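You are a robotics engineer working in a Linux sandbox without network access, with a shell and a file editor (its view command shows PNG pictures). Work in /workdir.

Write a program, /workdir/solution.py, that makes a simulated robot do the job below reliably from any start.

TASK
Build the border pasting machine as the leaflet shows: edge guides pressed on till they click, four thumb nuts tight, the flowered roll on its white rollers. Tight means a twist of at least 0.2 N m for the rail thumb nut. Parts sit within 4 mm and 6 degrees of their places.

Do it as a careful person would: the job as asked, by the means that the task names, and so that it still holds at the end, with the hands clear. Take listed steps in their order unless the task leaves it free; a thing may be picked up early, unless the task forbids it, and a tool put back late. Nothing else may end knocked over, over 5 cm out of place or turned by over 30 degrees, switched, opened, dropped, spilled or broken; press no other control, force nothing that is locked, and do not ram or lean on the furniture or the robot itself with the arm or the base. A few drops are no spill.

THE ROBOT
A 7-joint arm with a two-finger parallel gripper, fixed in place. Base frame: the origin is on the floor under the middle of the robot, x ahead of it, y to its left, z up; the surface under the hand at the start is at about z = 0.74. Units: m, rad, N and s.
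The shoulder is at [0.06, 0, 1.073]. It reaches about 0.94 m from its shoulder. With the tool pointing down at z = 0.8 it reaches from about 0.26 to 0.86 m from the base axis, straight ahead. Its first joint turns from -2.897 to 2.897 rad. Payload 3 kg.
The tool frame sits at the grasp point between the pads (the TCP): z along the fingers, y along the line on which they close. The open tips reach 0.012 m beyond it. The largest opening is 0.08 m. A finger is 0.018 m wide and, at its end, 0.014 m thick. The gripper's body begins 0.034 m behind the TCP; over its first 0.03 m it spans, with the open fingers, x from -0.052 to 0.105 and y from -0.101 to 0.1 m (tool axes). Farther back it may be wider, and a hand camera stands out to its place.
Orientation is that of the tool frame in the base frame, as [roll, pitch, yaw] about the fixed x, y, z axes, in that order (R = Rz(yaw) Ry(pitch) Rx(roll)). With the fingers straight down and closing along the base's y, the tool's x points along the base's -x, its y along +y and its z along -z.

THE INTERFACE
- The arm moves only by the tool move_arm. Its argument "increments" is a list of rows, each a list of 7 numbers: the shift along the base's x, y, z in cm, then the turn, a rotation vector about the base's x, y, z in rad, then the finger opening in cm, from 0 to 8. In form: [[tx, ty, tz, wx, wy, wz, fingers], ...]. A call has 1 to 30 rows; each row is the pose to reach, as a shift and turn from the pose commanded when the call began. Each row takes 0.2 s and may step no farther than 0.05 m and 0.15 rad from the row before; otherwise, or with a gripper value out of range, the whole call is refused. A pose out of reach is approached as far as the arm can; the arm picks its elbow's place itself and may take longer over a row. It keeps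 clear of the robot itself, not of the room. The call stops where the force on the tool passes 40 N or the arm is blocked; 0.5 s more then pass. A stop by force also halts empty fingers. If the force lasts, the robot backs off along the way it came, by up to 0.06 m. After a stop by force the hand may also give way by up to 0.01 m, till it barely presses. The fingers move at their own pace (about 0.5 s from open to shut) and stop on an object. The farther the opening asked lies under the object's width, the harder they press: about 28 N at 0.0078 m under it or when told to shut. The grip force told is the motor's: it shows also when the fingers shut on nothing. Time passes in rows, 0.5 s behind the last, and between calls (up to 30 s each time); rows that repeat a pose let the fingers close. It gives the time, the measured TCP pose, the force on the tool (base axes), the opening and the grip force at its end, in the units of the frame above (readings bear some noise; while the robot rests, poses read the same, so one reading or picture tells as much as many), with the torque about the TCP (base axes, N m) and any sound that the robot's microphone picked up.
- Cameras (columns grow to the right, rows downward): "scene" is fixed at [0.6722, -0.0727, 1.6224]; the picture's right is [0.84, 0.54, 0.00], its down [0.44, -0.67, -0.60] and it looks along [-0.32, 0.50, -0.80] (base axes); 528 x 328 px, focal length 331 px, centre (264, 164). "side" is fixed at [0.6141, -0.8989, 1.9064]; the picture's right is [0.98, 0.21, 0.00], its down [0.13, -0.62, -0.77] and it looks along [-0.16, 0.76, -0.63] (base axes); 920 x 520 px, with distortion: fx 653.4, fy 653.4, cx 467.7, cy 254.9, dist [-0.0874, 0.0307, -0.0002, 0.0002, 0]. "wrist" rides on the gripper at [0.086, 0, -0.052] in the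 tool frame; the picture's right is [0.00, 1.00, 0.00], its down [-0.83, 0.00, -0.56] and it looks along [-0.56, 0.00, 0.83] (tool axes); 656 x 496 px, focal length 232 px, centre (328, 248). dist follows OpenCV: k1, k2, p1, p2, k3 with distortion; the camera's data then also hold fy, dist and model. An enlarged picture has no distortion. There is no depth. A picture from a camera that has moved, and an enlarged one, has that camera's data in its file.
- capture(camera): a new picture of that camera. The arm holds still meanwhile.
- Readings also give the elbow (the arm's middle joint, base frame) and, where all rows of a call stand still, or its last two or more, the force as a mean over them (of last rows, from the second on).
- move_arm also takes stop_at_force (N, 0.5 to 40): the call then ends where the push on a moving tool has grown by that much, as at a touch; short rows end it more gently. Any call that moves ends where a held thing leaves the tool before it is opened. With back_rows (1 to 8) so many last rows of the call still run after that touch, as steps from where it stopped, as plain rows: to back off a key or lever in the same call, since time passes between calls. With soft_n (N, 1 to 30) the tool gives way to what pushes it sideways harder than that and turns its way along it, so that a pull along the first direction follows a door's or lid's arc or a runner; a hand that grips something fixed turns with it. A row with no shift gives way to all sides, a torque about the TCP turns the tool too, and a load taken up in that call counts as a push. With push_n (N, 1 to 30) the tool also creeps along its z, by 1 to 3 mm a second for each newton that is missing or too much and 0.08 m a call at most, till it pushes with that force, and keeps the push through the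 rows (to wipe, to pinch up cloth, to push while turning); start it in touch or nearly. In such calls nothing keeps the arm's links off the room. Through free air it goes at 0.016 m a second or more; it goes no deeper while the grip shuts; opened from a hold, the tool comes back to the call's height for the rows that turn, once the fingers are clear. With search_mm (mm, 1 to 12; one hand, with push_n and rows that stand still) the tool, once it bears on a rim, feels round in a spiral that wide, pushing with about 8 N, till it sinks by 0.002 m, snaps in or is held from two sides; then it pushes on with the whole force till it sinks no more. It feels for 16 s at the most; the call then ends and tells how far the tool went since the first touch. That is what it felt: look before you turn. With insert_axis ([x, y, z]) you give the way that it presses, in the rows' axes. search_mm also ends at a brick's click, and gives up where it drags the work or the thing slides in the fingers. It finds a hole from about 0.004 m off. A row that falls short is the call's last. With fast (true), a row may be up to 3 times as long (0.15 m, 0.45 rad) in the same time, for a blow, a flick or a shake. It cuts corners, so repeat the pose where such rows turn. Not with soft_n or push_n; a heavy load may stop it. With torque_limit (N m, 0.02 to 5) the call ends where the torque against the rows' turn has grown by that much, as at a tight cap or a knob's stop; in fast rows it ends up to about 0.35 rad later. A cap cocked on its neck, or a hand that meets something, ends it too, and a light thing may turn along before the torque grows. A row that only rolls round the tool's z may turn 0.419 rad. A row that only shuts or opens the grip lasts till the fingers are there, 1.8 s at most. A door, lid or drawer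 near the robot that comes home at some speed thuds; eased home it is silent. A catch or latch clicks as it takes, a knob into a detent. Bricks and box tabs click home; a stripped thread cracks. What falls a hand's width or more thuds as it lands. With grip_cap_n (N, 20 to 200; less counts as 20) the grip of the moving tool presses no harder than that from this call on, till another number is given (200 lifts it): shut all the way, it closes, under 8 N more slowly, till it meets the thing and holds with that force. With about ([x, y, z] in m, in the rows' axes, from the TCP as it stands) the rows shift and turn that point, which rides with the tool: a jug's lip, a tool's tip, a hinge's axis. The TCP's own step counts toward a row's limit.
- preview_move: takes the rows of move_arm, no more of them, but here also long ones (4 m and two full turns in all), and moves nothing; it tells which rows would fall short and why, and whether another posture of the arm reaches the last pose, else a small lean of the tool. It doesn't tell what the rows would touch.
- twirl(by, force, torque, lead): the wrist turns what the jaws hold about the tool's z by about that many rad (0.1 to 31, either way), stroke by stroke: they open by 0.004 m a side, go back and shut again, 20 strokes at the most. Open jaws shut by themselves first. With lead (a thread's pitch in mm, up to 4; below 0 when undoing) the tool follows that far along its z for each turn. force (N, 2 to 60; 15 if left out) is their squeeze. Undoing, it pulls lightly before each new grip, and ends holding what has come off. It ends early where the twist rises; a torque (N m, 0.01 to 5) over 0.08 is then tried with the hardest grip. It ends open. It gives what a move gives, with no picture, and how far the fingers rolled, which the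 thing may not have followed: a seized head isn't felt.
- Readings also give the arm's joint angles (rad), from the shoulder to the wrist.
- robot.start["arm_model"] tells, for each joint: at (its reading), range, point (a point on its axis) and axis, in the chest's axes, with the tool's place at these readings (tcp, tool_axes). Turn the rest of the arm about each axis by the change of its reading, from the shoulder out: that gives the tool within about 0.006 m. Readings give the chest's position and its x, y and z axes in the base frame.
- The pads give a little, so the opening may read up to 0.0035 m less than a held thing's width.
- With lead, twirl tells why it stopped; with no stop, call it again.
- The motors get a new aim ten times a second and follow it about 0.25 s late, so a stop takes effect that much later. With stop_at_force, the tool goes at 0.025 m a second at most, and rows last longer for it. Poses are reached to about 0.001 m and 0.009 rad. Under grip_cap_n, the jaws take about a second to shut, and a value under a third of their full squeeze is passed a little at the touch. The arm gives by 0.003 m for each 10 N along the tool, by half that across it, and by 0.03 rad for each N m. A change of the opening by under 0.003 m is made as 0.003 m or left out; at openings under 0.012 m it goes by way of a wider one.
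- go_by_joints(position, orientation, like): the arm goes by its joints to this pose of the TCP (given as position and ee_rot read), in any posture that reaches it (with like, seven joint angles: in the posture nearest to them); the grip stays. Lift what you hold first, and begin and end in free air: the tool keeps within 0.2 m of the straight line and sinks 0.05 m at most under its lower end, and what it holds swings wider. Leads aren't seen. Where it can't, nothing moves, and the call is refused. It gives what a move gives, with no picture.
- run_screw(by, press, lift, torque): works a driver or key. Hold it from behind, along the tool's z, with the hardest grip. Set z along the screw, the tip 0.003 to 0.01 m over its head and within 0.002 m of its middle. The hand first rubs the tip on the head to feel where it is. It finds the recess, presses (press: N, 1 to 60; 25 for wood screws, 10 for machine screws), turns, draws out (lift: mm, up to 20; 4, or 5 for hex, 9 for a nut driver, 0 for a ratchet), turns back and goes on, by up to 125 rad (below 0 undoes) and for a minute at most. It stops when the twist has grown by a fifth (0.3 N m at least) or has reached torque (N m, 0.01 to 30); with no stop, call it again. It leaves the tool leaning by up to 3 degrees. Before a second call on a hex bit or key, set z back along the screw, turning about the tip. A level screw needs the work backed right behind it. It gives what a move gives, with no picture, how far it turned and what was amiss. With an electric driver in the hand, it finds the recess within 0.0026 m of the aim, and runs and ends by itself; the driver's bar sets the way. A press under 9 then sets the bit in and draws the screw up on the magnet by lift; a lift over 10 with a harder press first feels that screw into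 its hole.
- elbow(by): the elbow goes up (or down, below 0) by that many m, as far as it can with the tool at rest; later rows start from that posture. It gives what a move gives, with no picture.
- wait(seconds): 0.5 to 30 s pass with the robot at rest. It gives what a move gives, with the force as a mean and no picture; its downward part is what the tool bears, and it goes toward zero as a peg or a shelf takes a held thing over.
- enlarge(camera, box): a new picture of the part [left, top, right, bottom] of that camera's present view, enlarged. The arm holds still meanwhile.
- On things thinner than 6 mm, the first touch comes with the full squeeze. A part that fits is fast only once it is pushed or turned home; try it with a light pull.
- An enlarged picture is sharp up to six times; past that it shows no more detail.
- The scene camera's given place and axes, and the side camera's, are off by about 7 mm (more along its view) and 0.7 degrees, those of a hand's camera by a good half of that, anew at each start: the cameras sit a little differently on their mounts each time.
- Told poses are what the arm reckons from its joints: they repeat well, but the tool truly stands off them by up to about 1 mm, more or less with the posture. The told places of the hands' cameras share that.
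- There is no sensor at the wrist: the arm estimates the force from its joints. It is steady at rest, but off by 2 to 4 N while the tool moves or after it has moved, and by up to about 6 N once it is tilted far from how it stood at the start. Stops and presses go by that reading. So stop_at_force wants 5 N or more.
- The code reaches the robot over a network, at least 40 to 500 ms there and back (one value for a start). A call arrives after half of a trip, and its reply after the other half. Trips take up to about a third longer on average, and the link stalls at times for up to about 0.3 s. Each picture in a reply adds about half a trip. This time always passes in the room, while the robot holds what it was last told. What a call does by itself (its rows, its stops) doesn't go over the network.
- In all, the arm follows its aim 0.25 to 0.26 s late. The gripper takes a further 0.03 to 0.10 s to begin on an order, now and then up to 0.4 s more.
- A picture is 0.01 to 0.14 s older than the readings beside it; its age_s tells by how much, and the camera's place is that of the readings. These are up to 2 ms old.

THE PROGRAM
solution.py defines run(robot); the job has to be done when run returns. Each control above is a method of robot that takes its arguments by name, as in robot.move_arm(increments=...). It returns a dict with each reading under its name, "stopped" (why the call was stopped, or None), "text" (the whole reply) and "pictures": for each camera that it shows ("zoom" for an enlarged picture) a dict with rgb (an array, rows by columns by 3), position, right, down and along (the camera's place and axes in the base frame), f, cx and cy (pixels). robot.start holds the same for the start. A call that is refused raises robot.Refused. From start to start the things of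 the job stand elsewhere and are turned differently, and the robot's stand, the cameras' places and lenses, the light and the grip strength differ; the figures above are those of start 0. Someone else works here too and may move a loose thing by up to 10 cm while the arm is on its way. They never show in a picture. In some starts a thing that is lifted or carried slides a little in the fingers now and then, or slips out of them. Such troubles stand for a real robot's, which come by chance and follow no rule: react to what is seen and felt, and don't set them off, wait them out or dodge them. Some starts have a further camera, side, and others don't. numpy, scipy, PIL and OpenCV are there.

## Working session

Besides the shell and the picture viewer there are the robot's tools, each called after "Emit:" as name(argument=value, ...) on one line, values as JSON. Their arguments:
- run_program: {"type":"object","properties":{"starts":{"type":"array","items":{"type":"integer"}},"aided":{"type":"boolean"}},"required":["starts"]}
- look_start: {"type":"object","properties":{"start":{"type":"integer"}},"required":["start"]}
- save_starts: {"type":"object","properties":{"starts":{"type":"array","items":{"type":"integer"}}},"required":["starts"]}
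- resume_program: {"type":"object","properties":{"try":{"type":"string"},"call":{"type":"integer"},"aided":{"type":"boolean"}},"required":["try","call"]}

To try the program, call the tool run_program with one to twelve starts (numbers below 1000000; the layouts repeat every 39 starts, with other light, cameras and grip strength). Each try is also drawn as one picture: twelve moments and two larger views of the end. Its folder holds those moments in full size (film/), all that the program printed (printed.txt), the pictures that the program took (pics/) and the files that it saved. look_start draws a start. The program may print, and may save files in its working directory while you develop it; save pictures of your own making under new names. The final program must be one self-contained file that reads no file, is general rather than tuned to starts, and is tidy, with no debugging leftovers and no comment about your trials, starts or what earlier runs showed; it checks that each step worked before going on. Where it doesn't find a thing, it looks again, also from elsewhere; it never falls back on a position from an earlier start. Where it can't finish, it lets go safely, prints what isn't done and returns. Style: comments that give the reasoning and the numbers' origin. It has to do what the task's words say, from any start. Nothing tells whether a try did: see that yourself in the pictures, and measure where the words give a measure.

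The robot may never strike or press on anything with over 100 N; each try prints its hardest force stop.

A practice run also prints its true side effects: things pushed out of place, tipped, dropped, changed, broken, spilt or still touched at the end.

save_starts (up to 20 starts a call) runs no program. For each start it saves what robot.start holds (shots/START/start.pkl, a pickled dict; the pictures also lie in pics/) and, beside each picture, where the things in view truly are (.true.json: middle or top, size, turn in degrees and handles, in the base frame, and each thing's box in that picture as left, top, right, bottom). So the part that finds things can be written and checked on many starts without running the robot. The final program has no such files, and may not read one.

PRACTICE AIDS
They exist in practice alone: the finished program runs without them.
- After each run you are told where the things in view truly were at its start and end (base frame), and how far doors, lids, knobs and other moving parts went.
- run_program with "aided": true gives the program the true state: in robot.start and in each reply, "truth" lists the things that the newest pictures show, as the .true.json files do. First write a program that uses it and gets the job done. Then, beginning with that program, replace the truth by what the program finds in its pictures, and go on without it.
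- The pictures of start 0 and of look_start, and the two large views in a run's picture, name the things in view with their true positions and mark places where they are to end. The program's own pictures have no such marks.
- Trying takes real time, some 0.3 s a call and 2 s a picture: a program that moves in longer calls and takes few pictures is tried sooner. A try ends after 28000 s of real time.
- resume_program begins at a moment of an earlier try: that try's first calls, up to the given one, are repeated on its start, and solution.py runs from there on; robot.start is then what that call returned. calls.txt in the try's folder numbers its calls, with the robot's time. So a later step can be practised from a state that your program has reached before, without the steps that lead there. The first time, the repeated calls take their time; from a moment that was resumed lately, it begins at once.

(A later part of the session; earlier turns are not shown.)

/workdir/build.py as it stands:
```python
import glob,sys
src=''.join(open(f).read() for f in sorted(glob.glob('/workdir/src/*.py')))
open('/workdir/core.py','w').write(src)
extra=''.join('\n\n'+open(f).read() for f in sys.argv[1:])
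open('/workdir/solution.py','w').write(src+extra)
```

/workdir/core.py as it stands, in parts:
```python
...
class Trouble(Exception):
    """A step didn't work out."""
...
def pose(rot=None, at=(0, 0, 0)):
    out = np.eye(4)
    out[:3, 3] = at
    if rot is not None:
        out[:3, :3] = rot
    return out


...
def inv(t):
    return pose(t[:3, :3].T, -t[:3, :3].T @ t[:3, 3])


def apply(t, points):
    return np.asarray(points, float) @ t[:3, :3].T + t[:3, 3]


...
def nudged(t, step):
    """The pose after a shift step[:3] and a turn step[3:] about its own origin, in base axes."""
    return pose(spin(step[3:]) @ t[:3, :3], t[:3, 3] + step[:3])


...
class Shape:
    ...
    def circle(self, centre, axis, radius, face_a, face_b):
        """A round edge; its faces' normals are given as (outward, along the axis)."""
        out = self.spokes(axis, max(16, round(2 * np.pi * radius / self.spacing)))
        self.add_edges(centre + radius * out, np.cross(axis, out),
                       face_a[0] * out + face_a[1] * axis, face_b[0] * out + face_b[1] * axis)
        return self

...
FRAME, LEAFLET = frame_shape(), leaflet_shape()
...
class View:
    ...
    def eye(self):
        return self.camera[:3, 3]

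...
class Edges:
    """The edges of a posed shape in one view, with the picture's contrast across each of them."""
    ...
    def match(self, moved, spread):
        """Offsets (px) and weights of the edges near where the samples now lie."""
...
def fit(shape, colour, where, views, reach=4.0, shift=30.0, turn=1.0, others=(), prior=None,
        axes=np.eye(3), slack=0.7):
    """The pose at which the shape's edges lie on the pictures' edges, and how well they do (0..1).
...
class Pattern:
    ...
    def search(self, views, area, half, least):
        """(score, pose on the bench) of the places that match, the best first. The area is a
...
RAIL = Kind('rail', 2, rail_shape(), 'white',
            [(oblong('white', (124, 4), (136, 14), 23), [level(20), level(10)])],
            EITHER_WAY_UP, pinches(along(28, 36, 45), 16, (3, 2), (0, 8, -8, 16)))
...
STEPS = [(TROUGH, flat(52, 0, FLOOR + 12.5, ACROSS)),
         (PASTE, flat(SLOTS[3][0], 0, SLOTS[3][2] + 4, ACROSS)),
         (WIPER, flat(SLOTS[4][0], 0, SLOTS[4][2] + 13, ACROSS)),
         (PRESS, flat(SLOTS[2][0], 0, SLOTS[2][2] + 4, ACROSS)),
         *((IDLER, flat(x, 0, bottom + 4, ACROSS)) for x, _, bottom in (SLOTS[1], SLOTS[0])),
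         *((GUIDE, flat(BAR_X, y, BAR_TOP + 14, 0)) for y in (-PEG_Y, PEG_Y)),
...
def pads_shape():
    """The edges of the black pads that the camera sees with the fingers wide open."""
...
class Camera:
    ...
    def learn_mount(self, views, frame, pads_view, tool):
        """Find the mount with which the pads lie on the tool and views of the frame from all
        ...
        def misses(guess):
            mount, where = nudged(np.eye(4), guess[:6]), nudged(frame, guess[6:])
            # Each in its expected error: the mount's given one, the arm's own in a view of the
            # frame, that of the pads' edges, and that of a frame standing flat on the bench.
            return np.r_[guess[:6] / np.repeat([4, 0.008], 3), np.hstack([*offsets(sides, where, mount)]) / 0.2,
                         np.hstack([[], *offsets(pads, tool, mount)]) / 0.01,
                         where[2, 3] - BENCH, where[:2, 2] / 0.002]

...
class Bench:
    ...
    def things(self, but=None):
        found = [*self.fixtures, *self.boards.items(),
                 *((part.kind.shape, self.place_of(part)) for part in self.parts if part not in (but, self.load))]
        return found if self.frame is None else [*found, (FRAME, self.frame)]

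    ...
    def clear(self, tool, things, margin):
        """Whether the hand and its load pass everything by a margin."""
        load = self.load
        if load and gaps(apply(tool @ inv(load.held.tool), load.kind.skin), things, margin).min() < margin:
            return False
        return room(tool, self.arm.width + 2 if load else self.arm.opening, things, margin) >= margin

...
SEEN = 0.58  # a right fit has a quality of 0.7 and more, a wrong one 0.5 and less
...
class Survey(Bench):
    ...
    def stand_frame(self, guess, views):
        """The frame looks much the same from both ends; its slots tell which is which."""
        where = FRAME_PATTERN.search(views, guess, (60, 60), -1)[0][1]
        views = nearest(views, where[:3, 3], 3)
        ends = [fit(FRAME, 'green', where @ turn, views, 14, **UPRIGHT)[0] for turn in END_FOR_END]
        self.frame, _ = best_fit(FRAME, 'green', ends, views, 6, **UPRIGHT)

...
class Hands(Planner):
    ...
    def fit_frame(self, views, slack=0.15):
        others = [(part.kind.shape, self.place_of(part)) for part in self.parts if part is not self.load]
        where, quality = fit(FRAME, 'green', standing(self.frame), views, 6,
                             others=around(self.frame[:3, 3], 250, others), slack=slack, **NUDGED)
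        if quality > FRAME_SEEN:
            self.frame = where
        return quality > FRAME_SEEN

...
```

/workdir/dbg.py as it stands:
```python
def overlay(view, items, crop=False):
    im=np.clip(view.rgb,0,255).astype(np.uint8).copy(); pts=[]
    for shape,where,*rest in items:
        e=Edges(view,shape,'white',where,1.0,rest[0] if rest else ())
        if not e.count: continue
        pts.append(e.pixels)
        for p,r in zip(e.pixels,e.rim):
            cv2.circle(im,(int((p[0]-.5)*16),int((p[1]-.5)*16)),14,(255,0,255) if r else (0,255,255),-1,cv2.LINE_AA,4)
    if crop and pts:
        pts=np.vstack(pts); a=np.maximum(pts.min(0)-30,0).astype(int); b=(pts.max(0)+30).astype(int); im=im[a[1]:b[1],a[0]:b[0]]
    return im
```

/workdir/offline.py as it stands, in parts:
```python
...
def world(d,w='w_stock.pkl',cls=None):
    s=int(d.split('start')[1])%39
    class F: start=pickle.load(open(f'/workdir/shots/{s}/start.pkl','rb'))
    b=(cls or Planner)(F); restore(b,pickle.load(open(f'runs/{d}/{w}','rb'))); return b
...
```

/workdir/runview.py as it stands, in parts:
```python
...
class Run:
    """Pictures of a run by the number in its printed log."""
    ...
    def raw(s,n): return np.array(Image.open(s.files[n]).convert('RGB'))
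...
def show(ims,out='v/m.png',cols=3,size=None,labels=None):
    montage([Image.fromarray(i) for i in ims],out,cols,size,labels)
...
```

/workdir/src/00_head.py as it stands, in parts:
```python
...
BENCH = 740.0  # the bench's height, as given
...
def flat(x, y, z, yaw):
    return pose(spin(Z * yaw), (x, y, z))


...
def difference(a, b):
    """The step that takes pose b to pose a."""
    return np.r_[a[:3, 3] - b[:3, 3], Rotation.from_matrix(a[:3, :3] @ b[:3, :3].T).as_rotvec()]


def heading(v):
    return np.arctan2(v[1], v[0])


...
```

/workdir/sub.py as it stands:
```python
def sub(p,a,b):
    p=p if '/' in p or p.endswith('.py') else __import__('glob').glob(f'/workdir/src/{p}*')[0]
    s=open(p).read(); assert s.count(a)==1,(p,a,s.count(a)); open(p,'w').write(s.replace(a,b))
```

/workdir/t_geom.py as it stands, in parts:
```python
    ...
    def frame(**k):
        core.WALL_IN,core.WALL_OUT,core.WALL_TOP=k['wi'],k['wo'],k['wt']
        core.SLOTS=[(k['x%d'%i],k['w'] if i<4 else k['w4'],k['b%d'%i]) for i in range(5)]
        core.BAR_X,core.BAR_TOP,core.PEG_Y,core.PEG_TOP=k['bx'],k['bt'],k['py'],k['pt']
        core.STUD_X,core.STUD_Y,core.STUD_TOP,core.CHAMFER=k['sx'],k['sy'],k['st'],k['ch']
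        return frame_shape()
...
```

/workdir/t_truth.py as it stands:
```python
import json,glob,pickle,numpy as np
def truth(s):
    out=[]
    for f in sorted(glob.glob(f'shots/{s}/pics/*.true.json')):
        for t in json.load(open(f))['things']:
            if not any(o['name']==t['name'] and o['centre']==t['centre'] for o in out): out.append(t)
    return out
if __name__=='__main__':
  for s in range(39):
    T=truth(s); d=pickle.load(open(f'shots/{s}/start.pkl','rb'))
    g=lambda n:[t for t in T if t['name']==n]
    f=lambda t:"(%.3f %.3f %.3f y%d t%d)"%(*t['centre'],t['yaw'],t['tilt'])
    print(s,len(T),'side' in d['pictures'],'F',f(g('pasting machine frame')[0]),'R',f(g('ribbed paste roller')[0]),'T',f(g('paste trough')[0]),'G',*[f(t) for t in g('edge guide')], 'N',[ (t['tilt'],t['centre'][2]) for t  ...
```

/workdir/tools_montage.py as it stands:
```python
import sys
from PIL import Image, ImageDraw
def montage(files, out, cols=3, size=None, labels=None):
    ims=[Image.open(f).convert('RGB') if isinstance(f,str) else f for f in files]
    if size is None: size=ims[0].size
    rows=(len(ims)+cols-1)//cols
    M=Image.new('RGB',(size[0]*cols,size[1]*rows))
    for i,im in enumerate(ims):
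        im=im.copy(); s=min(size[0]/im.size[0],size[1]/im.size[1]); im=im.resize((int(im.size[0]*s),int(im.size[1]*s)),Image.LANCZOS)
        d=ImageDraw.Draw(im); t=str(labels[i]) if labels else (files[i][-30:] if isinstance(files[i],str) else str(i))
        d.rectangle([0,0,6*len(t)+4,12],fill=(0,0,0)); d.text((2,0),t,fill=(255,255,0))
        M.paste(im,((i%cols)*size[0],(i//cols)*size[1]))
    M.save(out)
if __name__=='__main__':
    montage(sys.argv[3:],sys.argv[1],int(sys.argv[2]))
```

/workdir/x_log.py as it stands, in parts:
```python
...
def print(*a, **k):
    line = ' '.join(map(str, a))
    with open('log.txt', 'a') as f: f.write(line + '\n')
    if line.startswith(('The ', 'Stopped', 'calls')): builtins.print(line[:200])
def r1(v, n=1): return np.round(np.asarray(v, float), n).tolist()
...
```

```bash
cd /workdir && sed -n '/== step 9/,$p' runs/035_start153/log.txt | cut -c1-190 | grep -v "fit recognise brass\|board" | head -70
```

```text
== step 9 rail from call 568
rail g0.7 [0.1 x0 y0 o28] [0.0 x0 y0 o24] seat daring 0.0 call 568 0s at [501.0, 194.0, 760.0]
   fit check_part white pic571 n=1 q=0.93 d=[-1.4, -0.6, -1.0] r=[0.5, 0.5, 0.1]
   fit check_part white pic574 n=2 q=0.97 d=[-0.7, -0.6, -0.7] r=[0.6, 0.3, 0.2]
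   grip pic579 q=0.92 d=[0.2, -0.6, -0.1] r=[-0.2, 0.2, 0.6] w=15.6 learn
   grip pic582 q=0.93 d=[-0.0, -0.1, -0.0] r=[-0.0, -0.0, 0.1] w=15.6 imprint
   fit fit_frame green pic585 n=1 q=0.79 d=[1.4, -1.8, -0.0] r=[0.0, 0.0, -0.1]
   fit fit_frame green pic588 n=2 q=0.81 d=[1.9, -1.6, -0.2] r=[0.0, 0.0, -0.0]
   grip pic590 q=0.88 d=[0.1, -0.1, 0.1] r=[-0.0, 0.0, 0.1] w=15.6 imprint
   lowered [0.6, 0.0, 0.4] F [0.7, 0.1, 1.9]
   fit fit_frame green pic600 n=2 q=0.77 d=[0.1, 0.0, -0.0] r=[0.0, 0.0, -0.0]
   fit check_seat white pic600 n=2 q=0.74 d=[-0.0, 0.3, -0.5] r=[3.5, -3.4, -0.1]
rail: the rail is not in its place
   fit recognise white pic606 n=2 q=0.72 d=[0.0, -0.0, -0.1] r=[0.1, -0.1, 0.0]
rail g0.7 [0.3 x2 y0 o24] [0.0 x0 y0 o24] seat daring 0.0 call 606 0s at [215.0, 328.0, 818.0]
   fit check_part white pic609 n=1 q=0.94 d=[-0.9, 0.1, -0.4] r=[0.3, 0.3, 0.1]
   fit check_part white pic612 n=2 q=0.96 d=[0.0, -0.4, -0.2] r=[-0.2, 0.9, 0.1]
   grip pic617 q=0.84 d=[0.1, 0.1, -0.2] r=[-0.2, 0.0, 0.4] w=15.6 learn
   grip pic620 q=0.89 d=[0.0, -0.0, 0.3] r=[0.4, 0.1, 0.1] w=15.6 imprint
   fit fit_frame green pic623 n=1 q=0.83 d=[-0.4, -0.5, 0.0] r=[0.0, 0.0, 0.0]
   fit fit_frame green pic626 n=2 q=0.83 d=[-0.2, -0.1, -0.1] r=[0.1, 0.0, 0.0]
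   grip pic628 q=0.89 d=[-0.0, -0.1, -0.0] r=[0.2, 0.0, 0.1] w=15.6 imprint
   lowered [0.2, 0.1, 0.4] F [0.8, 1.3, -1.8]
   fit fit_frame green pic638 n=2 q=0.76 d=[0.2, -0.2, -0.0] r=[0.0, 0.0, -0.0]
   fit check_seat white pic638 n=2 q=0.75 d=[-0.1, 0.2, -0.4] r=[3.6, -3.5, -0.0]
rail: the rail is not in its place
   fit recognise white pic644 n=2 q=0.72 d=[0.0, 0.0, 0.1] r=[0.1, -0.1, -0.0]
rail g0.7 [0.2 x2 y0 o24] [0.0 x0 y0 o24] seat daring 0.0 call 644 0s at [215.0, 328.0, 818.0]
   fit check_part white pic647 n=1 q=0.94 d=[-0.9, -0.2, -0.5] r=[-0.0, 0.4, 0.1]
   fit check_part white pic650 n=2 q=0.95 d=[-0.1, -0.3, -0.1] r=[-0.3, 0.7, 0.2]
   grip pic655 q=0.84 d=[-0.1, -0.2, -0.2] r=[-0.5, -0.1, 0.6] w=15.6 learn
   grip pic658 q=0.89 d=[0.1, -0.0, 0.1] r=[0.2, -0.0, 0.1] w=15.6 imprint
   fit fit_frame green pic661 n=1 q=0.81 d=[-0.4, -0.4, 0.0] r=[0.0, 0.0, -0.1]
   fit fit_frame green pic664 n=2 q=0.82 d=[-0.0, -0.1, -0.1] r=[0.1, 0.0, -0.1]
   grip pic666 q=0.90 d=[0.0, -0.1, 0.1] r=[0.2, 0.1, 0.1] w=15.6 imprint
   lowered [-0.0, 0.6, -0.1] F [1.5, 0.2, 0.2]
   fit fit_frame green pic676 n=2 q=0.73 d=[-0.2, 0.0, -0.0] r=[0.0, 0.0, 0.0]
   fit check_seat white pic676 n=2 q=0.71 d=[-0.2, 0.4, -0.5] r=[3.2, -3.5, -0.2]
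rail: the rail is not in its place
   fit recognise white pic682 n=2 q=0.71 d=[0.0, -0.0, -0.1] r=[-0.0, 0.0, 0.0]
   #713 elbow rows=0 {'by': 0.3} t=1402 z=853.1 F=[0.0, 1.6, -0.3] w=23.5 q3=-1.30  
   fit recognise white pic734 n=1 q=0.65 d=[-0.7, -0.8, -2.8] r=[1.4, 0.7, -0.6]
   #735 elbow rows=0 {'by': 0.3} t=1458 z=959.0 F=[2.8, 0.3, 0.0] w=23.5 q3=0.59  
   fit recognise white pic741 n=2 q=0.92 d=[-0.0, 0.0, -0.0] r=[23.5, 21.3, 0.0]
rail: no rail was found that the fingers can get at
rail: no rail was found that the fingers can get at
rail: no rail was found that the fingers can get at
   #790 elbow rows=0 {'by': 0.3} t=1620 z=854.3 F=[2.8, 0.2, -0.8] w=23.5 q3=-0.66  
   fit recognise white pic796 n=2 q=0.45 d=[0.2, 0.3, 1.6] r=[-0.4, -0.9, -0.1]
   fit recognise white pic802 n=2 q=0.93 d=[-0.0, 0.0, 0.0] r=[26.7, 24.2, 0.0]
   fit recognise white pic809 n=2 q=0.34 d=[-0.0, 0.0, -0.1] r=[0.3, 0.3, -0.0]
   fit recognise white pic816 n=2 q=0.23 d=[-0.3, 0.2, -0.1] r=[0.1, -0.4, 0.1]
   fit recognise white pic822 n=2 q=0.27 d=[0.3, -0.5, 0.4] r=[0.4, -0.7, 0.1]
   #863 elbow rows=0 {'by': 0.3} t=1789 z=844.2 F=[1.8, 2.3, -1.1] w=23.5 q3=-1.28  
   #867 elbow rows=0 {'by': 0.3} t=1802 z=844.6 F=[3.3, 0.0, -0.9] w=23.5 q3=-1.48  
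   #871 elbow rows=0 {'by': 0.3} t=1808 z=853.2 F=[2.9, 2.5, -2.2] w=23.5 q3=-2.31  
   #874 go_by_joints rows=0 {'position': [0.47271508939835943, 0.3163629330597563, 1.0928], 'like': [0.6530313751849444, -0.09806092956678052, 0.0, 2.126494292552252, 0.0013732212689823754, 
   fit recognise white pic883 n=2 q=0.41 d=[0.0, 0.3, 0.7] r=[-1.0, -0.1, 0.3]
   fit recognise white pic889 n=2 q=0.92 d=[-0.0, -0.0, 0.0] r=[21.2, 19.3, 0.0]
   fit recognise white pic895 n=2 q=0.25 d=[0.0, -0.1, 0.1] r=[-1.0, 1.1, -0.0]
   fit recognise white pic901 n=2 q=0.25 d=[0.5, -0.5, 1.6] r=[1.4, 0.2, -0.4]
   fit recognise white pic907 n=2 q=0.19 d=[1.2, -0.2, -0.2] r=[5.0, -4.6, -0.6]
rail: no rail was found that the fingers can get at
rail: no rail was found that the fingers can get at
rail: no rail was found that the fingers can get at
rail: no rail was found that the fingers can get at
rail: no rail was found that the fingers can get at
rail: no rail was found that the fingers can get at
Stopped: the rail could not be built in. Not built in: rail, thumb nut, thumb nut, thumb nut, thumb nut, flowered roll
calls 908 real 2010 s
```

```bash
cd /workdir && grep -h "   stock" runs/02[789]*/log.txt runs/03[05]*/log.txt | cut -c1-200; head -20 runs/035_start89/log.txt | cut -c1-150; python - <<'E'
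from runview import *
R=Run('035_start89'); ns=[n for n in R.files if n<=50]; print(ns)
print(R.st['frame'][:3,3], np.degrees(heading(R.st['frame'][:3,0])), R.st['balance'])
ns=[3]+ns[9:16]
show([R.raw(n) for n in ns],cols=4,size=(492,372),labels=ns)
E
```

```text
   stock {} boards 2 fixtures 3 mount [0.3, -2.9, 3.7, -0.3, -0.2, 0.1]
   stock {} boards 2 fixtures 3 mount [-2.3, -2.1, 1.2, 0.3, -0.2, -0.1]
   stock {} boards 2 fixtures 3 mount [-1.4, -2.3, -4.7, -0.0, -0.0, -0.0]
   stock {} boards 2 fixtures 3 mount [0.1, -0.5, -8.7, -0.3, 0.2, -0.1]
   stock {} boards 2 fixtures 3 mount [-0.2, -3.2, -4.9, -0.4, -0.5, -0.0]
   stock {} boards 2 fixtures 3 mount [3.0, -1.1, -3.8, -0.5, -0.1, -0.1]
   stock {} boards 2 fixtures 3 mount [0.7, 2.0, 10.4, 0.0, -0.0, -0.2]
   stock {} boards 2 fixtures 3 mount [-1.4, 4.9, 0.8, 0.0, -0.3, 0.2]
   stock {} boards 2 fixtures 3 mount [8.4, 0.4, 3.9, -0.2, -0.7, 0.5]
   stock {} boards 2 fixtures 3 mount [-0.5, -2.5, -3.9, 0.1, 0.1, 0.0]
   stock {} boards 2 fixtures 3 mount [1.2, 2.8, -7.1, -0.2, 0.1, -0.0]
   stock {} boards 2 fixtures 3 mount [-0.3, 0.7, 3.6, 0.1, -0.1, 0.0]
   stock {} boards 2 fixtures 3 mount [-1.5, -1.8, -3.9, 0.1, 0.1, 0.1]
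   stock {} boards 2 fixtures 3 mount [-1.0, 4.1, 2.8, -0.1, 0.2, 0.1]
   stock {} boards 2 fixtures 3 mount [0.2, -0.1, 8.9, -0.3, -0.0, 0.3]
   stock {} boards 2 fixtures 3 mount [0.2, 2.2, -4.7, -0.1, -0.2, -0.0]
   stock {} boards 2 fixtures 3 mount [0.0, 3.3, 4.9, -0.0, -0.2, 0.3]
   stock {} boards 2 fixtures 3 mount [-3.0, -0.5, -3.9, -0.3, -0.1, -0.1]
   stock {} boards 2 fixtures 3 mount [1.0, 5.0, -1.2, -0.0, -0.2, 0.1]
   stock {} boards 2 fixtures 3 mount [0.3, -0.0, -3.3, -0.2, -0.0, 0.1]
   stock {} boards 2 fixtures 3 mount [5.7, 2.1, 2.3, 0.3, -0.2, 0.3]
   stock {} boards 2 fixtures 3 mount [3.9, -6.8, 2.8, -0.1, -1.0, 0.4]
   stock {} boards 2 fixtures 3 mount [0.5, -1.9, -3.5, 0.1, 0.1, -0.0]
   stock {} boards 2 fixtures 3 mount [3.6, -1.0, 3.7, -0.3, -0.7, 0.3]
   stock {} boards 2 fixtures 3 mount [0.5, -2.9, 5.5, 0.1, 0.5, -0.1]
   stock {'edge guide': 2, 'thumb nut': 4} boards 2 fixtures 3 mount [-6.5, 7.7, -5.5, 1.8, 1.1, -0.4]
   stock {} boards 2 fixtures 3 mount [3.6, -2.1, 0.6, 0.6, -0.0, 0.2]
   stock {} boards 2 fixtures 3 mount [3.2, 1.5, 1.2, -0.3, -0.5, -0.1]
   stock {} boards 2 fixtures 3 mount [1.9, -2.8, -8.7, -0.4, 0.1, 0.1]
   fit find_leaflet white pic27 n=9 q=0.82 d=[4.5, 9.4, -0.2] r=[0.1, -0.0, 1.5]
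   fit find_leaflet white pic45 n=13 q=0.76 d=[11.0, -2.4, 0.0] r=[0.0, -0.0, 1.1]
   fit recognise brass pic51 n=2 q=0.34 d=[1.2, 1.2, -1.2] r=[5.4, -10.6, -1.6]
   fit recognise white pic57 n=2 q=0.76 d=[0.0, 0.0, -0.1] r=[0.1, -0.1, -0.0]
   fit recognise white pic63 n=2 q=0.75 d=[-0.0, -0.0, 0.1] r=[-0.0, 0.0, -0.0]
   fit recognise white pic69 n=2 q=0.75 d=[0.4, 0.1, -0.2] r=[0.3, 0.2, 0.0]
   fit recognise brass pic75 n=2 q=0.43 d=[-0.0, 1.2, 2.1] r=[21.2, -3.9, -23.7]
   fit recognise brass pic81 n=2 q=0.52 d=[0.3, 0.2, -0.6] r=[-0.8, 0.4, -11.5]
   fit recognise brass pic87 n=2 q=0.38 d=[0.5, 1.3, -1.0] r=[7.1, -8.2, -3.6]
   fit recognise blue pic93 n=2 q=0.46 d=[-0.3, 1.3, 0.6] r=[-5.2, 43.8, 0.1]
   #97 elbow rows=0 {'by': 0.3} t=211 z=911.2 F=[-0.8, 0.6, 1.1] w=80.0 q3=0.83  
   fit recognise yellow pic100 n=2 q=0.86 d=[0.8, 1.9, -1.7] r=[-0.2, -0.2, 0.0]
   fit recognise blue pic106 n=2 q=0.38 d=[-1.3, -2.8, 4.5] r=[-1.8, -3.8, -0.9]
   #110 elbow rows=0 {'by': 0.3} t=239 z=911.8 F=[-1.7, -0.1, 1.5] w=80.0 q3=0.39  
   fit recognise white pic113 n=2 q=0.84 d=[-0.0, 0.1, 0.1] r=[-5.7, -6.9, 0.2]
   fit recognise white pic119 n=2 q=0.70 d=[0.4, 1.1, -0.4] r=[-35.0, -41.6, 1.2]
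   fit recognise white pic125 n=2 q=0.87 d=[-0.1, 0.1, -0.1] r=[15.7, 18.8, -0.6]
   fit recognise black pic131 n=2 q=0.68 d=[1.0, 0.9, -0.2] r=[4.2, 5.0, -0.1]
   fit recognise red pic137 n=2 q=0.90 d=[0.5, 1.9, -1.5] r=[-37.7, -44.7, 1.2]
   fit recognise brass pic143 n=2 q=0.35 d=[-0.2, -1.1, 1.3] r=[2.4, -1.2, -1.5]
[3, 6, 9, 12, 15, 18, 21, 24, 27, 30, 33, 36, 39, 43, 45, 48]
[450.94098918 403.59857355 736.8232476 ] 54.23862561749822 [0.97285134 1.         1.09887908]
```

View /workdir/v/m.png

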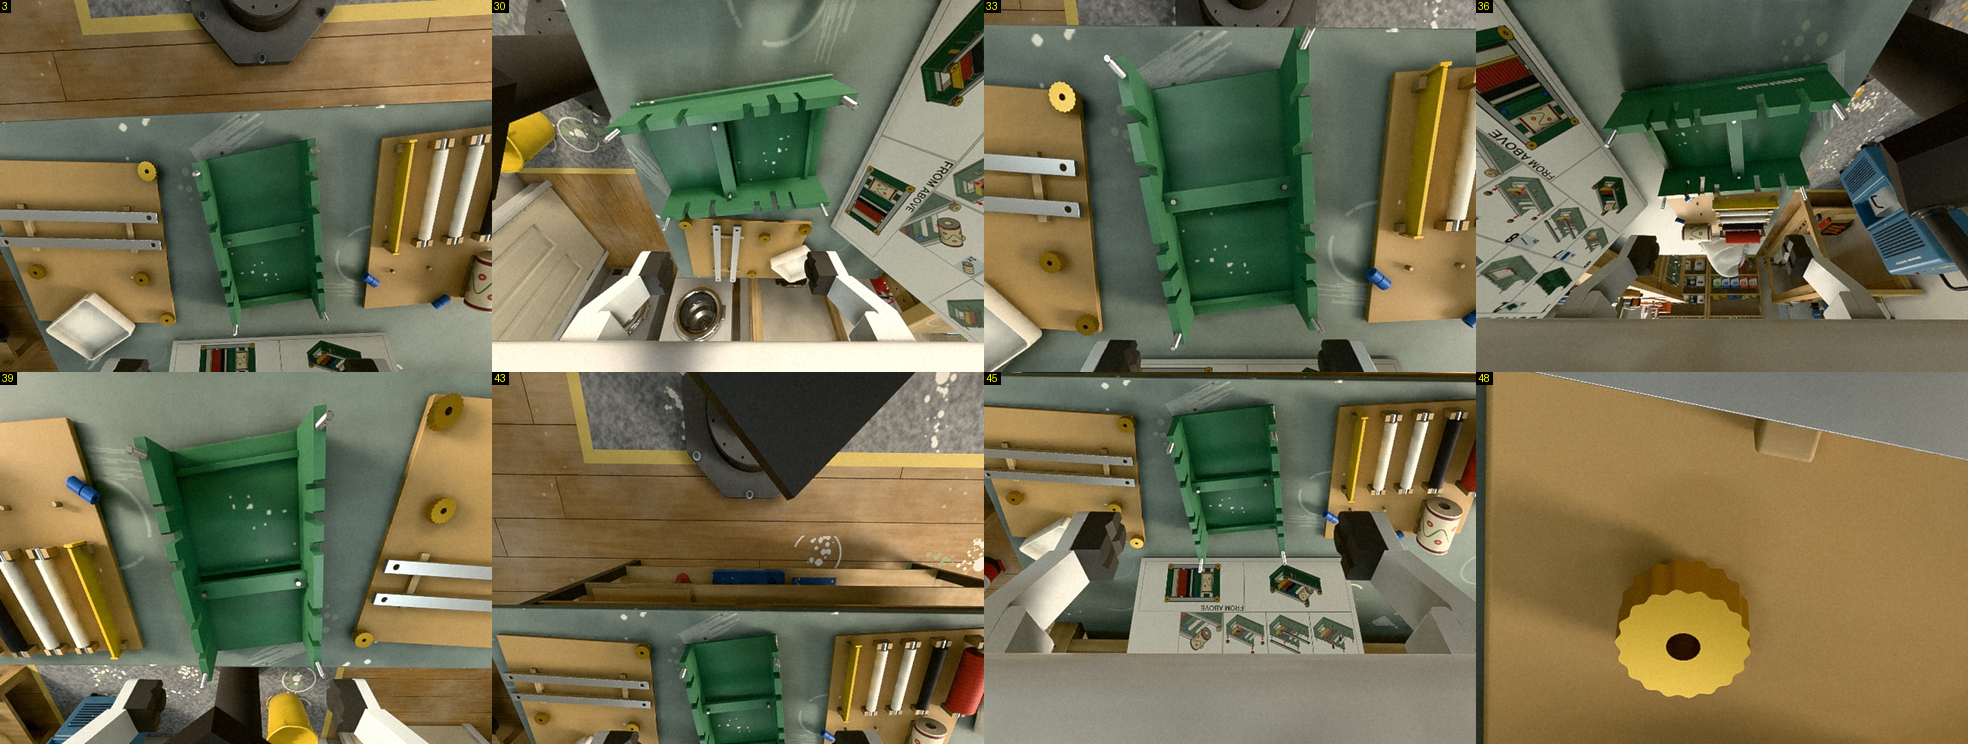

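```bash
cd /workdir && cat dbg.py; cat > t_cal.py <<'E'
from offline import *
import sys
def load(d):
    R=Run(d); b=world(d,cls=Job); ns=list(R.files)
    # calibration pictures: the pads picture follows its overview by two calls
    k=next(i for i in range(1,len(ns)) if ns[i]-ns[i-1]==2)
    V=[R(n) for n in ns[:k+1]]
    for v in V: v.camera=v.told
    far=[v for v in V[:k-1] if v.tool[2,3]>1080]; close=[v for v in V[:k-1] if v.tool[2,3]<=1080]
    T=truth(int(d.split('start')[1])%39); f=[t for t in T if 'frame' in t['name']][0]
    true=flat(f['centre'][0]*1000,f['centre'][1]*1000,BENCH,np.radians(f['yaw']))
    return R,b,far,close,V[k],true
if __name__=='__main__':
    R,b,far,close,pads,true=load(sys.argv[1])
    b.stand_frame(true,far); print('stand',r1(difference(b.frame,true)*[1,1,1,57,57,57]))
    pads.screens=[]; ims=[]
    for v,sh,col,w,k in [(pads,pads_shape(),'black',pads.tool,dict(shift=6,turn=1e-3))]+[(v,FRAME,'green',b.frame,{}) for v in close+far[:1]]:
        s,q=fit(sh,col,w,[v],10,**k); s2,q2=fit(sh,col,s,[v],3,**k)
        d=difference(s2,w); print(col,round(q,2),round(q2,2),r1(d[:3]@v.told[:3,:3]),r1(d[3:]@v.told[:3,:3]*57))
        im=np.clip(v.rgb,0,255).astype(np.uint8).copy(); e=Edges(v,sh,col,s2,1.0,())
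        for p in e.pixels: cv2.circle(im,(int((p[0]-.5)*16),int((p[1]-.5)*16)),14,(255,0,255),-1,cv2.LINE_AA,4)
        ims.append(im)
    show(ims,cols=3,size=(656,496))
E
timeout 300 python -u t_cal.py 035_start89
```

```text
def overlay(view, items, crop=False):
    im=np.clip(view.rgb,0,255).astype(np.uint8).copy(); pts=[]
    for shape,where,*rest in items:
        e=Edges(view,shape,'white',where,1.0,rest[0] if rest else ())
        if not e.count: continue
        pts.append(e.pixels)
        for p,r in zip(e.pixels,e.rim):
            cv2.circle(im,(int((p[0]-.5)*16),int((p[1]-.5)*16)),14,(255,0,255) if r else (0,255,255),-1,cv2.LINE_AA,4)
    if crop and pts:
        pts=np.vstack(pts); a=np.maximum(pts.min(0)-30,0).astype(int); b=(pts.max(0)+30).astype(int); im=im[a[1]:b[1],a[0]:b[0]]
    return im
stand [3.1, 4.9, -2.1, 0.0, -0.0, 0.4]
black 0.46 0.41 [4.2, -4.7, 4.5] [-0.0, 0.0, 0.0]
green 0.8 0.81 [-5.6, 1.6, 13.0] [-0.3, 0.0, 0.0]
green 0.8 0.81 [-0.2, -5.8, 9.9] [-0.1, 0.3, 0.3]
green 0.84 0.84 [6.1, 0.2, 11.5] [-0.2, 0.2, 0.2]
green 0.84 0.85 [1.6, 5.5, 14.3] [-0.2, 0.3, 0.1]
green 0.78 0.79 [0.5, -4.2, 8.7] [-0.0, 0.1, 0.1]
```

View /workdir/v/m.png

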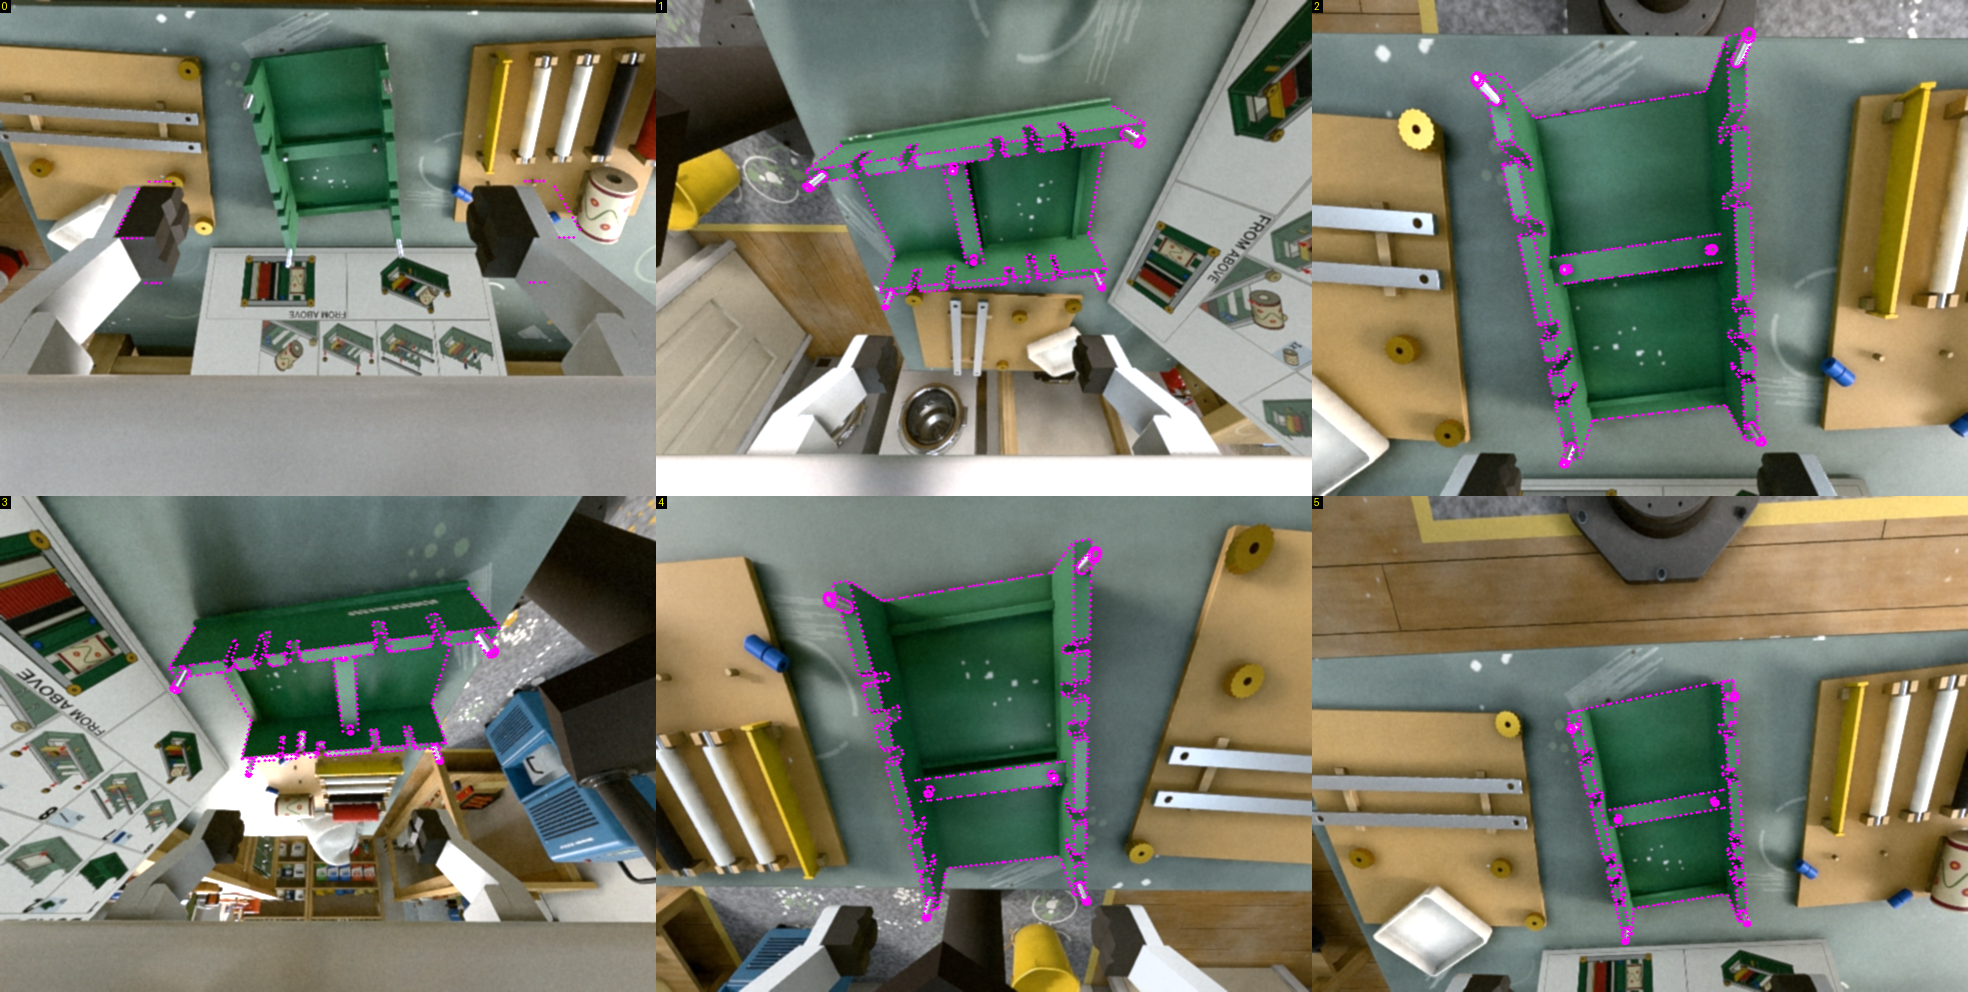

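```bash
cd /workdir && python - <<'E'
from sub import sub
sub('35',"""        sides agree; gives the frame's pose. The pads fix the camera's place, the frame its turn.\"\"\"
        def samples(shape, colour, where, view, **beliefs):
            seen, quality = fit(shape, colour, where, [view], 10, **beliefs)
            seen, quality = fit(shape, colour, seen, [view], 3, **beliefs)
            edges = Edges(view, shape, colour, seen, 1, ())
            return [(view, apply(inv(seen), edges.world), edges)] if quality > 0.4 else []
""","""        sides agree; gives the frame's pose. The frame alone tells it well enough for the pads to
        be found, and these then fix the camera's place against the fingers.\"\"\"
        def samples(shape, colour, where, view, reach, **beliefs):
            for span in (reach, 3):
                where, quality = fit(shape, colour, where, [view], span, **beliefs)
            edges = Edges(view, shape, colour, where, 1, ())
            return [(view, apply(inv(where), edges.world), edges)] if quality > SEEN else []
""")
sub('35',"""        def misses(guess):
""","""        def misses(guess, pads):
""")
sub('35',"""        pads_view.screens = []
        pads = samples(pads_shape(), 'black', tool, pads_view, shift=6, turn=1e-3)
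        sides = [found for view in views for found in samples(FRAME, 'green', frame, view)]
        if len(sides) < 2:
            raise Trouble('the frame could not be measured')
        guess = least_squares(misses, np.zeros(12), x_scale=np.tile(np.repeat([1, 0.002], 3), 2)).x
        self.mount = nudged(np.eye(4), guess[:6])
        return nudged(frame, guess[6:])""","""        def solve(pads):
            guess = least_squares(misses, np.zeros(12), x_scale=np.tile(np.repeat([1, 0.002], 3), 2), args=[pads]).x
            self.mount = nudged(np.eye(4), guess[:6])
            return nudged(frame, guess[6:])

        sides = [found for view in views for found in samples(FRAME, 'green', frame, view, 14)]
        if len(sides) < 3:
            raise Trouble('the frame could not be measured')
        solve([])
        pads_view.camera, pads_view.screens = pads_view.told @ self.mount, []
        return solve(samples(pads_shape(), 'black', tool, pads_view, 4, shift=2, turn=1e-3))""")
E
python build.py x_log.py x_run.py; cat > t_cal2.py <<'E'
from t_cal import *
import core,os
f0=core.fit; Q=[]
def spy(shape,colour,where,views,span,**k):
    w,q=f0(shape,colour,where,views,span,**k)
    if colour=='black' and span==4: Q.append(r1(difference(w,where)[:3]@views[0].told[:3,:3]))
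    if span==3: Q.append(round(q,2))
    return w,q
for d in sys.argv[1:]:
    d=os.path.basename(d)
    try: R,b,far,close,pads,true=load(d)
    except Exception as e: print(d,'skip'); continue
    old=b.camera.mount; b.camera.mount=np.eye(4)
    b.stand_frame(true,far); Q.clear(); core.fit=spy
    fr=b.camera.learn_mount(close+far[:1],b.frame,pads,pads.tool); core.fit=f0
    S=[1,1,1,57,57,57]
    print(d,Q,'mount',r1(difference(b.camera.mount,np.eye(4))*S),'chg',r1(np.abs(difference(b.camera.mount,old)*S).max()),'frame',r1((difference(fr,true)*S)[:3]))
E
timeout 550 python -u t_cal2.py runs/035* runs/030* runs/029* runs/028* runs/027*
```

```text
035_start153 [0.78, 0.77, 0.7, 0.74, 0.76, [-0.3, 0.5, 0.5], 0.79] mount [2.2, -0.8, 3.2, -0.3, -0.4, -0.4] chg 1.3 frame [0.1, 0.3, -0.0]
035_start79 [0.76, 0.73, 0.77, 0.8, 0.73, 0.81, 0.79, [0.0, -0.0, -0.2], 0.79] mount [0.5, -3.0, 5.5, 0.0, 0.6, -0.1] chg 0.1 frame [0.3, 0.2, 0.1]
035_start89 [0.8, 0.81, 0.84, 0.84, 0.79, [-0.0, 0.1, 0.6], 0.72] mount [1.7, 1.4, -13.6, 0.1, -0.5, 0.1] chg 8.3 frame [-0.3, 0.1, -0.0]
035_start90 [0.82, 0.82, 0.83, 0.85, 0.79, [-0.1, 0.0, 0.6], 0.82] mount [3.8, -1.9, 0.4, 0.7, -0.1, 0.2] chg 0.3 frame [0.5, -0.4, 0.1]
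035_start93 [0.83, 0.85, 0.85, 0.82, 0.81, [-0.4, 0.3, -0.3], 0.84] mount [2.8, 1.4, 1.1, -0.3, -0.4, -0.3] chg 0.4 frame [-0.5, -0.3, -0.1]
035_start97 [0.83, 0.81, 0.8, 0.82, 0.8, [-0.2, 0.3, 0.2], 0.77] mount [2.2, -2.8, -8.6, -0.4, 0.0, 0.2] chg 0.3 frame [0.5, 0.2, 0.0]
030_start114 skip
030_start116 [0.85, 0.85, 0.83, 0.83, 0.82, [0.2, 0.2, 0.1], 0.81] mount [1.2, 5.0, -1.2, 0.0, -0.3, 0.2] chg 0.2 frame [-0.5, 0.1, -0.3]
030_start142 [0.82, 0.79, 0.77, 0.79, 0.76, [-0.1, 0.2, 0.1], 0.77] mount [0.4, -0.0, -3.3, -0.2, -0.1, 0.1] chg 0.2 frame [0.4, 0.1, 0.2]
030_start55 [0.82, 0.85, 0.85, 0.84, 0.83, [0.1, -0.3, 0.3], 0.77] mount [6.1, 2.1, 2.4, 0.3, -0.3, 0.5] chg 0.4 frame [0.4, -0.2, 0.0]
030_start59 [0.81, 0.79, 0.75, 0.79, 0.77, [-0.5, 0.6, -0.1], 0.83] mount [2.6, -7.0, 3.1, -0.1, -0.7, -0.3] chg 1.4 frame [-0.5, -0.2, -0.2]
030_start62 [0.85, 0.83, 0.83, 0.83, 0.8, [0.1, -0.0, 0.3], 0.77] mount [0.7, -1.8, -3.5, 0.1, 0.0, 0.1] chg 0.2 frame [0.6, -0.1, -0.2]
029_start103 [0.81, 0.81, 0.77, 0.81, 0.78, [0.4, 0.2, 0.1], 0.73] mount [-1.4, -1.8, -3.9, 0.1, 0.0, 0.1] chg 0.1 frame [0.0, 0.2, -0.0]
029_start57 [0.84, 0.8, 0.77, 0.78, 0.8, [-0.0, 0.4, 0.2], 0.77] mount [-1.0, 4.1, 2.9, -0.1, 0.1, 0.1] chg 0.1 frame [0.9, -0.3, 0.3]
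029_start63 [0.79, 0.82, 0.81, 0.81, 0.78, [0.3, 0.3, 0.3], 0.84] mount [0.4, -0.2, 9.0, -0.4, -0.1, 0.3] chg 0.2 frame [-0.4, 0.3, -0.1]
029_start71 [0.85, 0.84, 0.84, 0.83, 0.8, [-0.3, 0.1, 0.5], 0.8] mount [-0.0, 2.2, -4.7, -0.2, -0.2, -0.1] chg 0.2 frame [0.5, -1.0, -0.2]
029_start75 [0.83, 0.78, 0.75, 0.78, 0.79, [0.3, 0.7, 0.4], 0.83] mount [0.4, 3.3, 4.9, -0.0, -0.3, 0.4] chg 0.3 frame [-0.4, 0.2, -0.3]
029_start77 [0.57, 0.71, 0.77, 0.8, 0.79, 0.78, 0.76, [0.3, 0.2, 0.3], 0.81] mount [-3.3, -0.5, -3.9, -0.3, 0.0, -0.2] chg 0.3 frame [-0.8, 0.5, -0.0]
028_start47 [0.84, 0.83, 0.8, 0.8, 0.82, [-0.1, 0.7, -0.0], 0.84] mount [0.5, 2.0, 10.4, 0.0, 0.0, -0.2] chg 0.2 frame [-0.4, 0.7, 0.3]
028_start49 [0.78, 0.74, 0.77, 0.77, 0.76, [0.1, 0.0, 0.2], 0.75] mount [-1.2, 4.9, 0.8, 0.0, -0.4, 0.2] chg 0.2 frame [0.6, 0.0, -0.0]
028_start52 [0.82, 0.86, 0.87, 0.84, 0.79, [0.2, 0.4, -0.1], 0.81] mount [6.6, 0.0, 3.9, -0.4, 0.1, 0.2] chg 1.8 frame [-0.0, -0.5, -0.3]
028_start56 [0.82, 0.76, 0.82, 0.81, 0.81, 0.81, 0.77, [-0.1, -0.4, 1.1], 0.82] mount [-0.6, -2.6, -3.8, 0.0, 0.1, 0.0] chg 0.1 frame [0.9, -0.9, 0.6]
028_start64 [0.84, 0.82, 0.79, 0.78, 0.79, [-0.3, 0.3, 0.6], 0.79] mount [1.0, 2.8, -7.1, -0.2, 0.1, -0.1] chg 0.2 frame [0.2, 0.3, 0.1]
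028_start73 [0.79, 0.79, 0.8, 0.78, 0.76, [0.1, 0.4, 0.2], 0.82] mount [-0.3, 0.8, 3.6, 0.1, -0.1, 0.1] chg 0.1 frame [-0.2, 0.8, -0.1]
027_start40 [0.51, 0.78, 0.81, 0.8, 0.77, 0.81, 0.8, [0.3, 0.4, -0.3], 0.82] mount [0.3, -3.0, 3.7, -0.4, -0.2, 0.0] chg 0.1 frame [0.2, -0.3, 0.0]
027_start41 [0.34, 0.44, 0.81, 0.82, 0.78, 0.83, 0.8, [-0.0, 0.1, 0.5], 0.81] mount [-2.4, -2.0, 1.2, 0.3, -0.1, -0.1] chg 0.1 frame [0.4, 1.0, 0.5]
027_start42 [0.81, 0.79, 0.76, 0.79, 0.77, [-0.2, 0.6, 0.2], 0.77] mount [-1.4, -2.3, -4.7, 0.0, -0.0, -0.0] chg 0.0 frame [-0.0, 0.6, 0.1]
027_start46 [0.83, 0.8, 0.83, 0.8, 0.76, [0.0, 0.3, 0.7], 0.79] mount [0.1, -0.6, -8.7, -0.3, 0.2, -0.1] chg 0.0 frame [0.7, 1.0, 0.0]
027_start48 [0.85, 0.85, 0.85, 0.84, 0.85, [0.0, 0.2, 0.4], 0.79] mount [-0.5, -3.3, -4.9, -0.5, -0.4, -0.2] chg 0.4 frame [0.2, 0.7, 0.3]
027_start53 [0.8, 0.52, 0.8, 0.8, 0.8, 0.79, 0.77, [-0.3, 0.2, 0.3], 0.81] mount [2.8, -1.2, -3.7, -0.5, -0.0, -0.2] chg 0.2 frame [-0.1, 0.7, 0.1]
```

```bash
cd /workdir && grep -h "check_seat white" runs/02[789]*/log.txt runs/03[05]*/log.txt | wc -l; python - <<'E'
import glob,re,numpy as np,collections
K=collections.defaultdict(list)
for f in glob.glob('runs/02[789]*/log.txt')+glob.glob('runs/03[05]*/log.txt'):
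    if '89' in f: continue
    for l in open(f):
        m=re.match(r'== step \d+ (.*) from',l)
        if m: kind=m.group(1)
        m=re.search(r'check_seat .* q=(\S+) d=(\[.*?\]) r=(\[.*?\])',l)
        if m: K[kind].append((float(m.group(1)),np.linalg.norm(eval(m.group(2))),eval(m.group(3))))
for k,v in K.items():
    r=np.array([np.hypot(*x[2][:2]) for x in v]); print(k,len(v),'q',np.round(np.sort([x[0] for x in v])[:3],2),'d',np.round(np.sort([x[1] for x in v])[-3:],1),'tilt',np.round(np.sort(r)[-8:],1))
E
python - <<'E'
from offline import *
R=Run('035_start153'); b=world('035_start153','w_9.pkl',Job); V=[R(n) for n in (597,600)]
b.fit_frame(V,0.7); goal=b.frame@STEPS[9][1]; oth=[t for t in b.things()[1:]]
w,q=fit(RAIL.shape,'white',goal,V,4,shift=2,turn=0.03,others=oth); print(q,r1(difference(w,goal)*[1,1,1,57,57,57]))
w2,q=fit(RAIL.shape,'white',goal,V,4,shift=2,turn=0.003,others=oth); print(q,r1(difference(w2,goal)*[1,1,1,57,57,57]))
ims=[]
for v in V:
    im=overlay(v,[(RAIL.shape,w,oth)],True); ims.append(cv2.resize(im,None,fx=2.5,fy=2.5))
show(ims,cols=2,size=(980,740))
E
```

```text
148
trough 27 q [0.85 0.86 0.87] d [2.3 2.3 2.5] tilt [0.4 0.4 0.4 0.4 0.5 0.5 0.6 0.9]
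paste roller 27 q [0.79 0.79 0.8 ] d [1.  1.1 1.6] tilt [0.4 0.4 0.4 0.5 0.5 0.6 0.6 0.6]
wiper 27 q [0.91 0.91 0.91] d [1.3 1.4 1.4] tilt [0.6 0.6 0.6 0.7 0.7 0.7 0.9 1.4]
press roller 27 q [0.64 0.66 0.66] d [0.9 0.9 1.5] tilt [0.3 0.4 0.4 0.4 0.4 0.4 0.7 1.4]
white roller 54 q [0.83 0.84 0.84] d [1.4 1.5 2.1] tilt [0.1 0.1 0.2 0.2 0.2 0.2 0.3 0.4]
edge guide 49 q [0.72 0.73 0.73] d [1.9 1.9 2.2] tilt [0.5 0.5 0.5 0.5 0.5 0.6 0.6 0.8]
rail 46 q [0.67 0.69 0.69] d [1.1 1.3 1.6] tilt [1.1 1.1 1.5 1.8 2.  4.7 4.9 5. ]
thumb nut 84 q [0.8  0.81 0.82] d [1.3 1.3 1.3] tilt [0.8 0.8 0.8 0.9 0.9 0.9 1.  1.2]
flowered roll 21 q [0.78 0.87 0.87] d [1.1 1.2 1.4] tilt [0.1 0.1 0.1 0.3 0.3 0.3 0.4 1.2]
0.7457780405732208 [0.5, 0.7, -0.5, 3.5, -3.4, -0.0]
0.6543185211886591 [0.3, 0.5, -0.5, 0.1, -0.0, -0.0]
```

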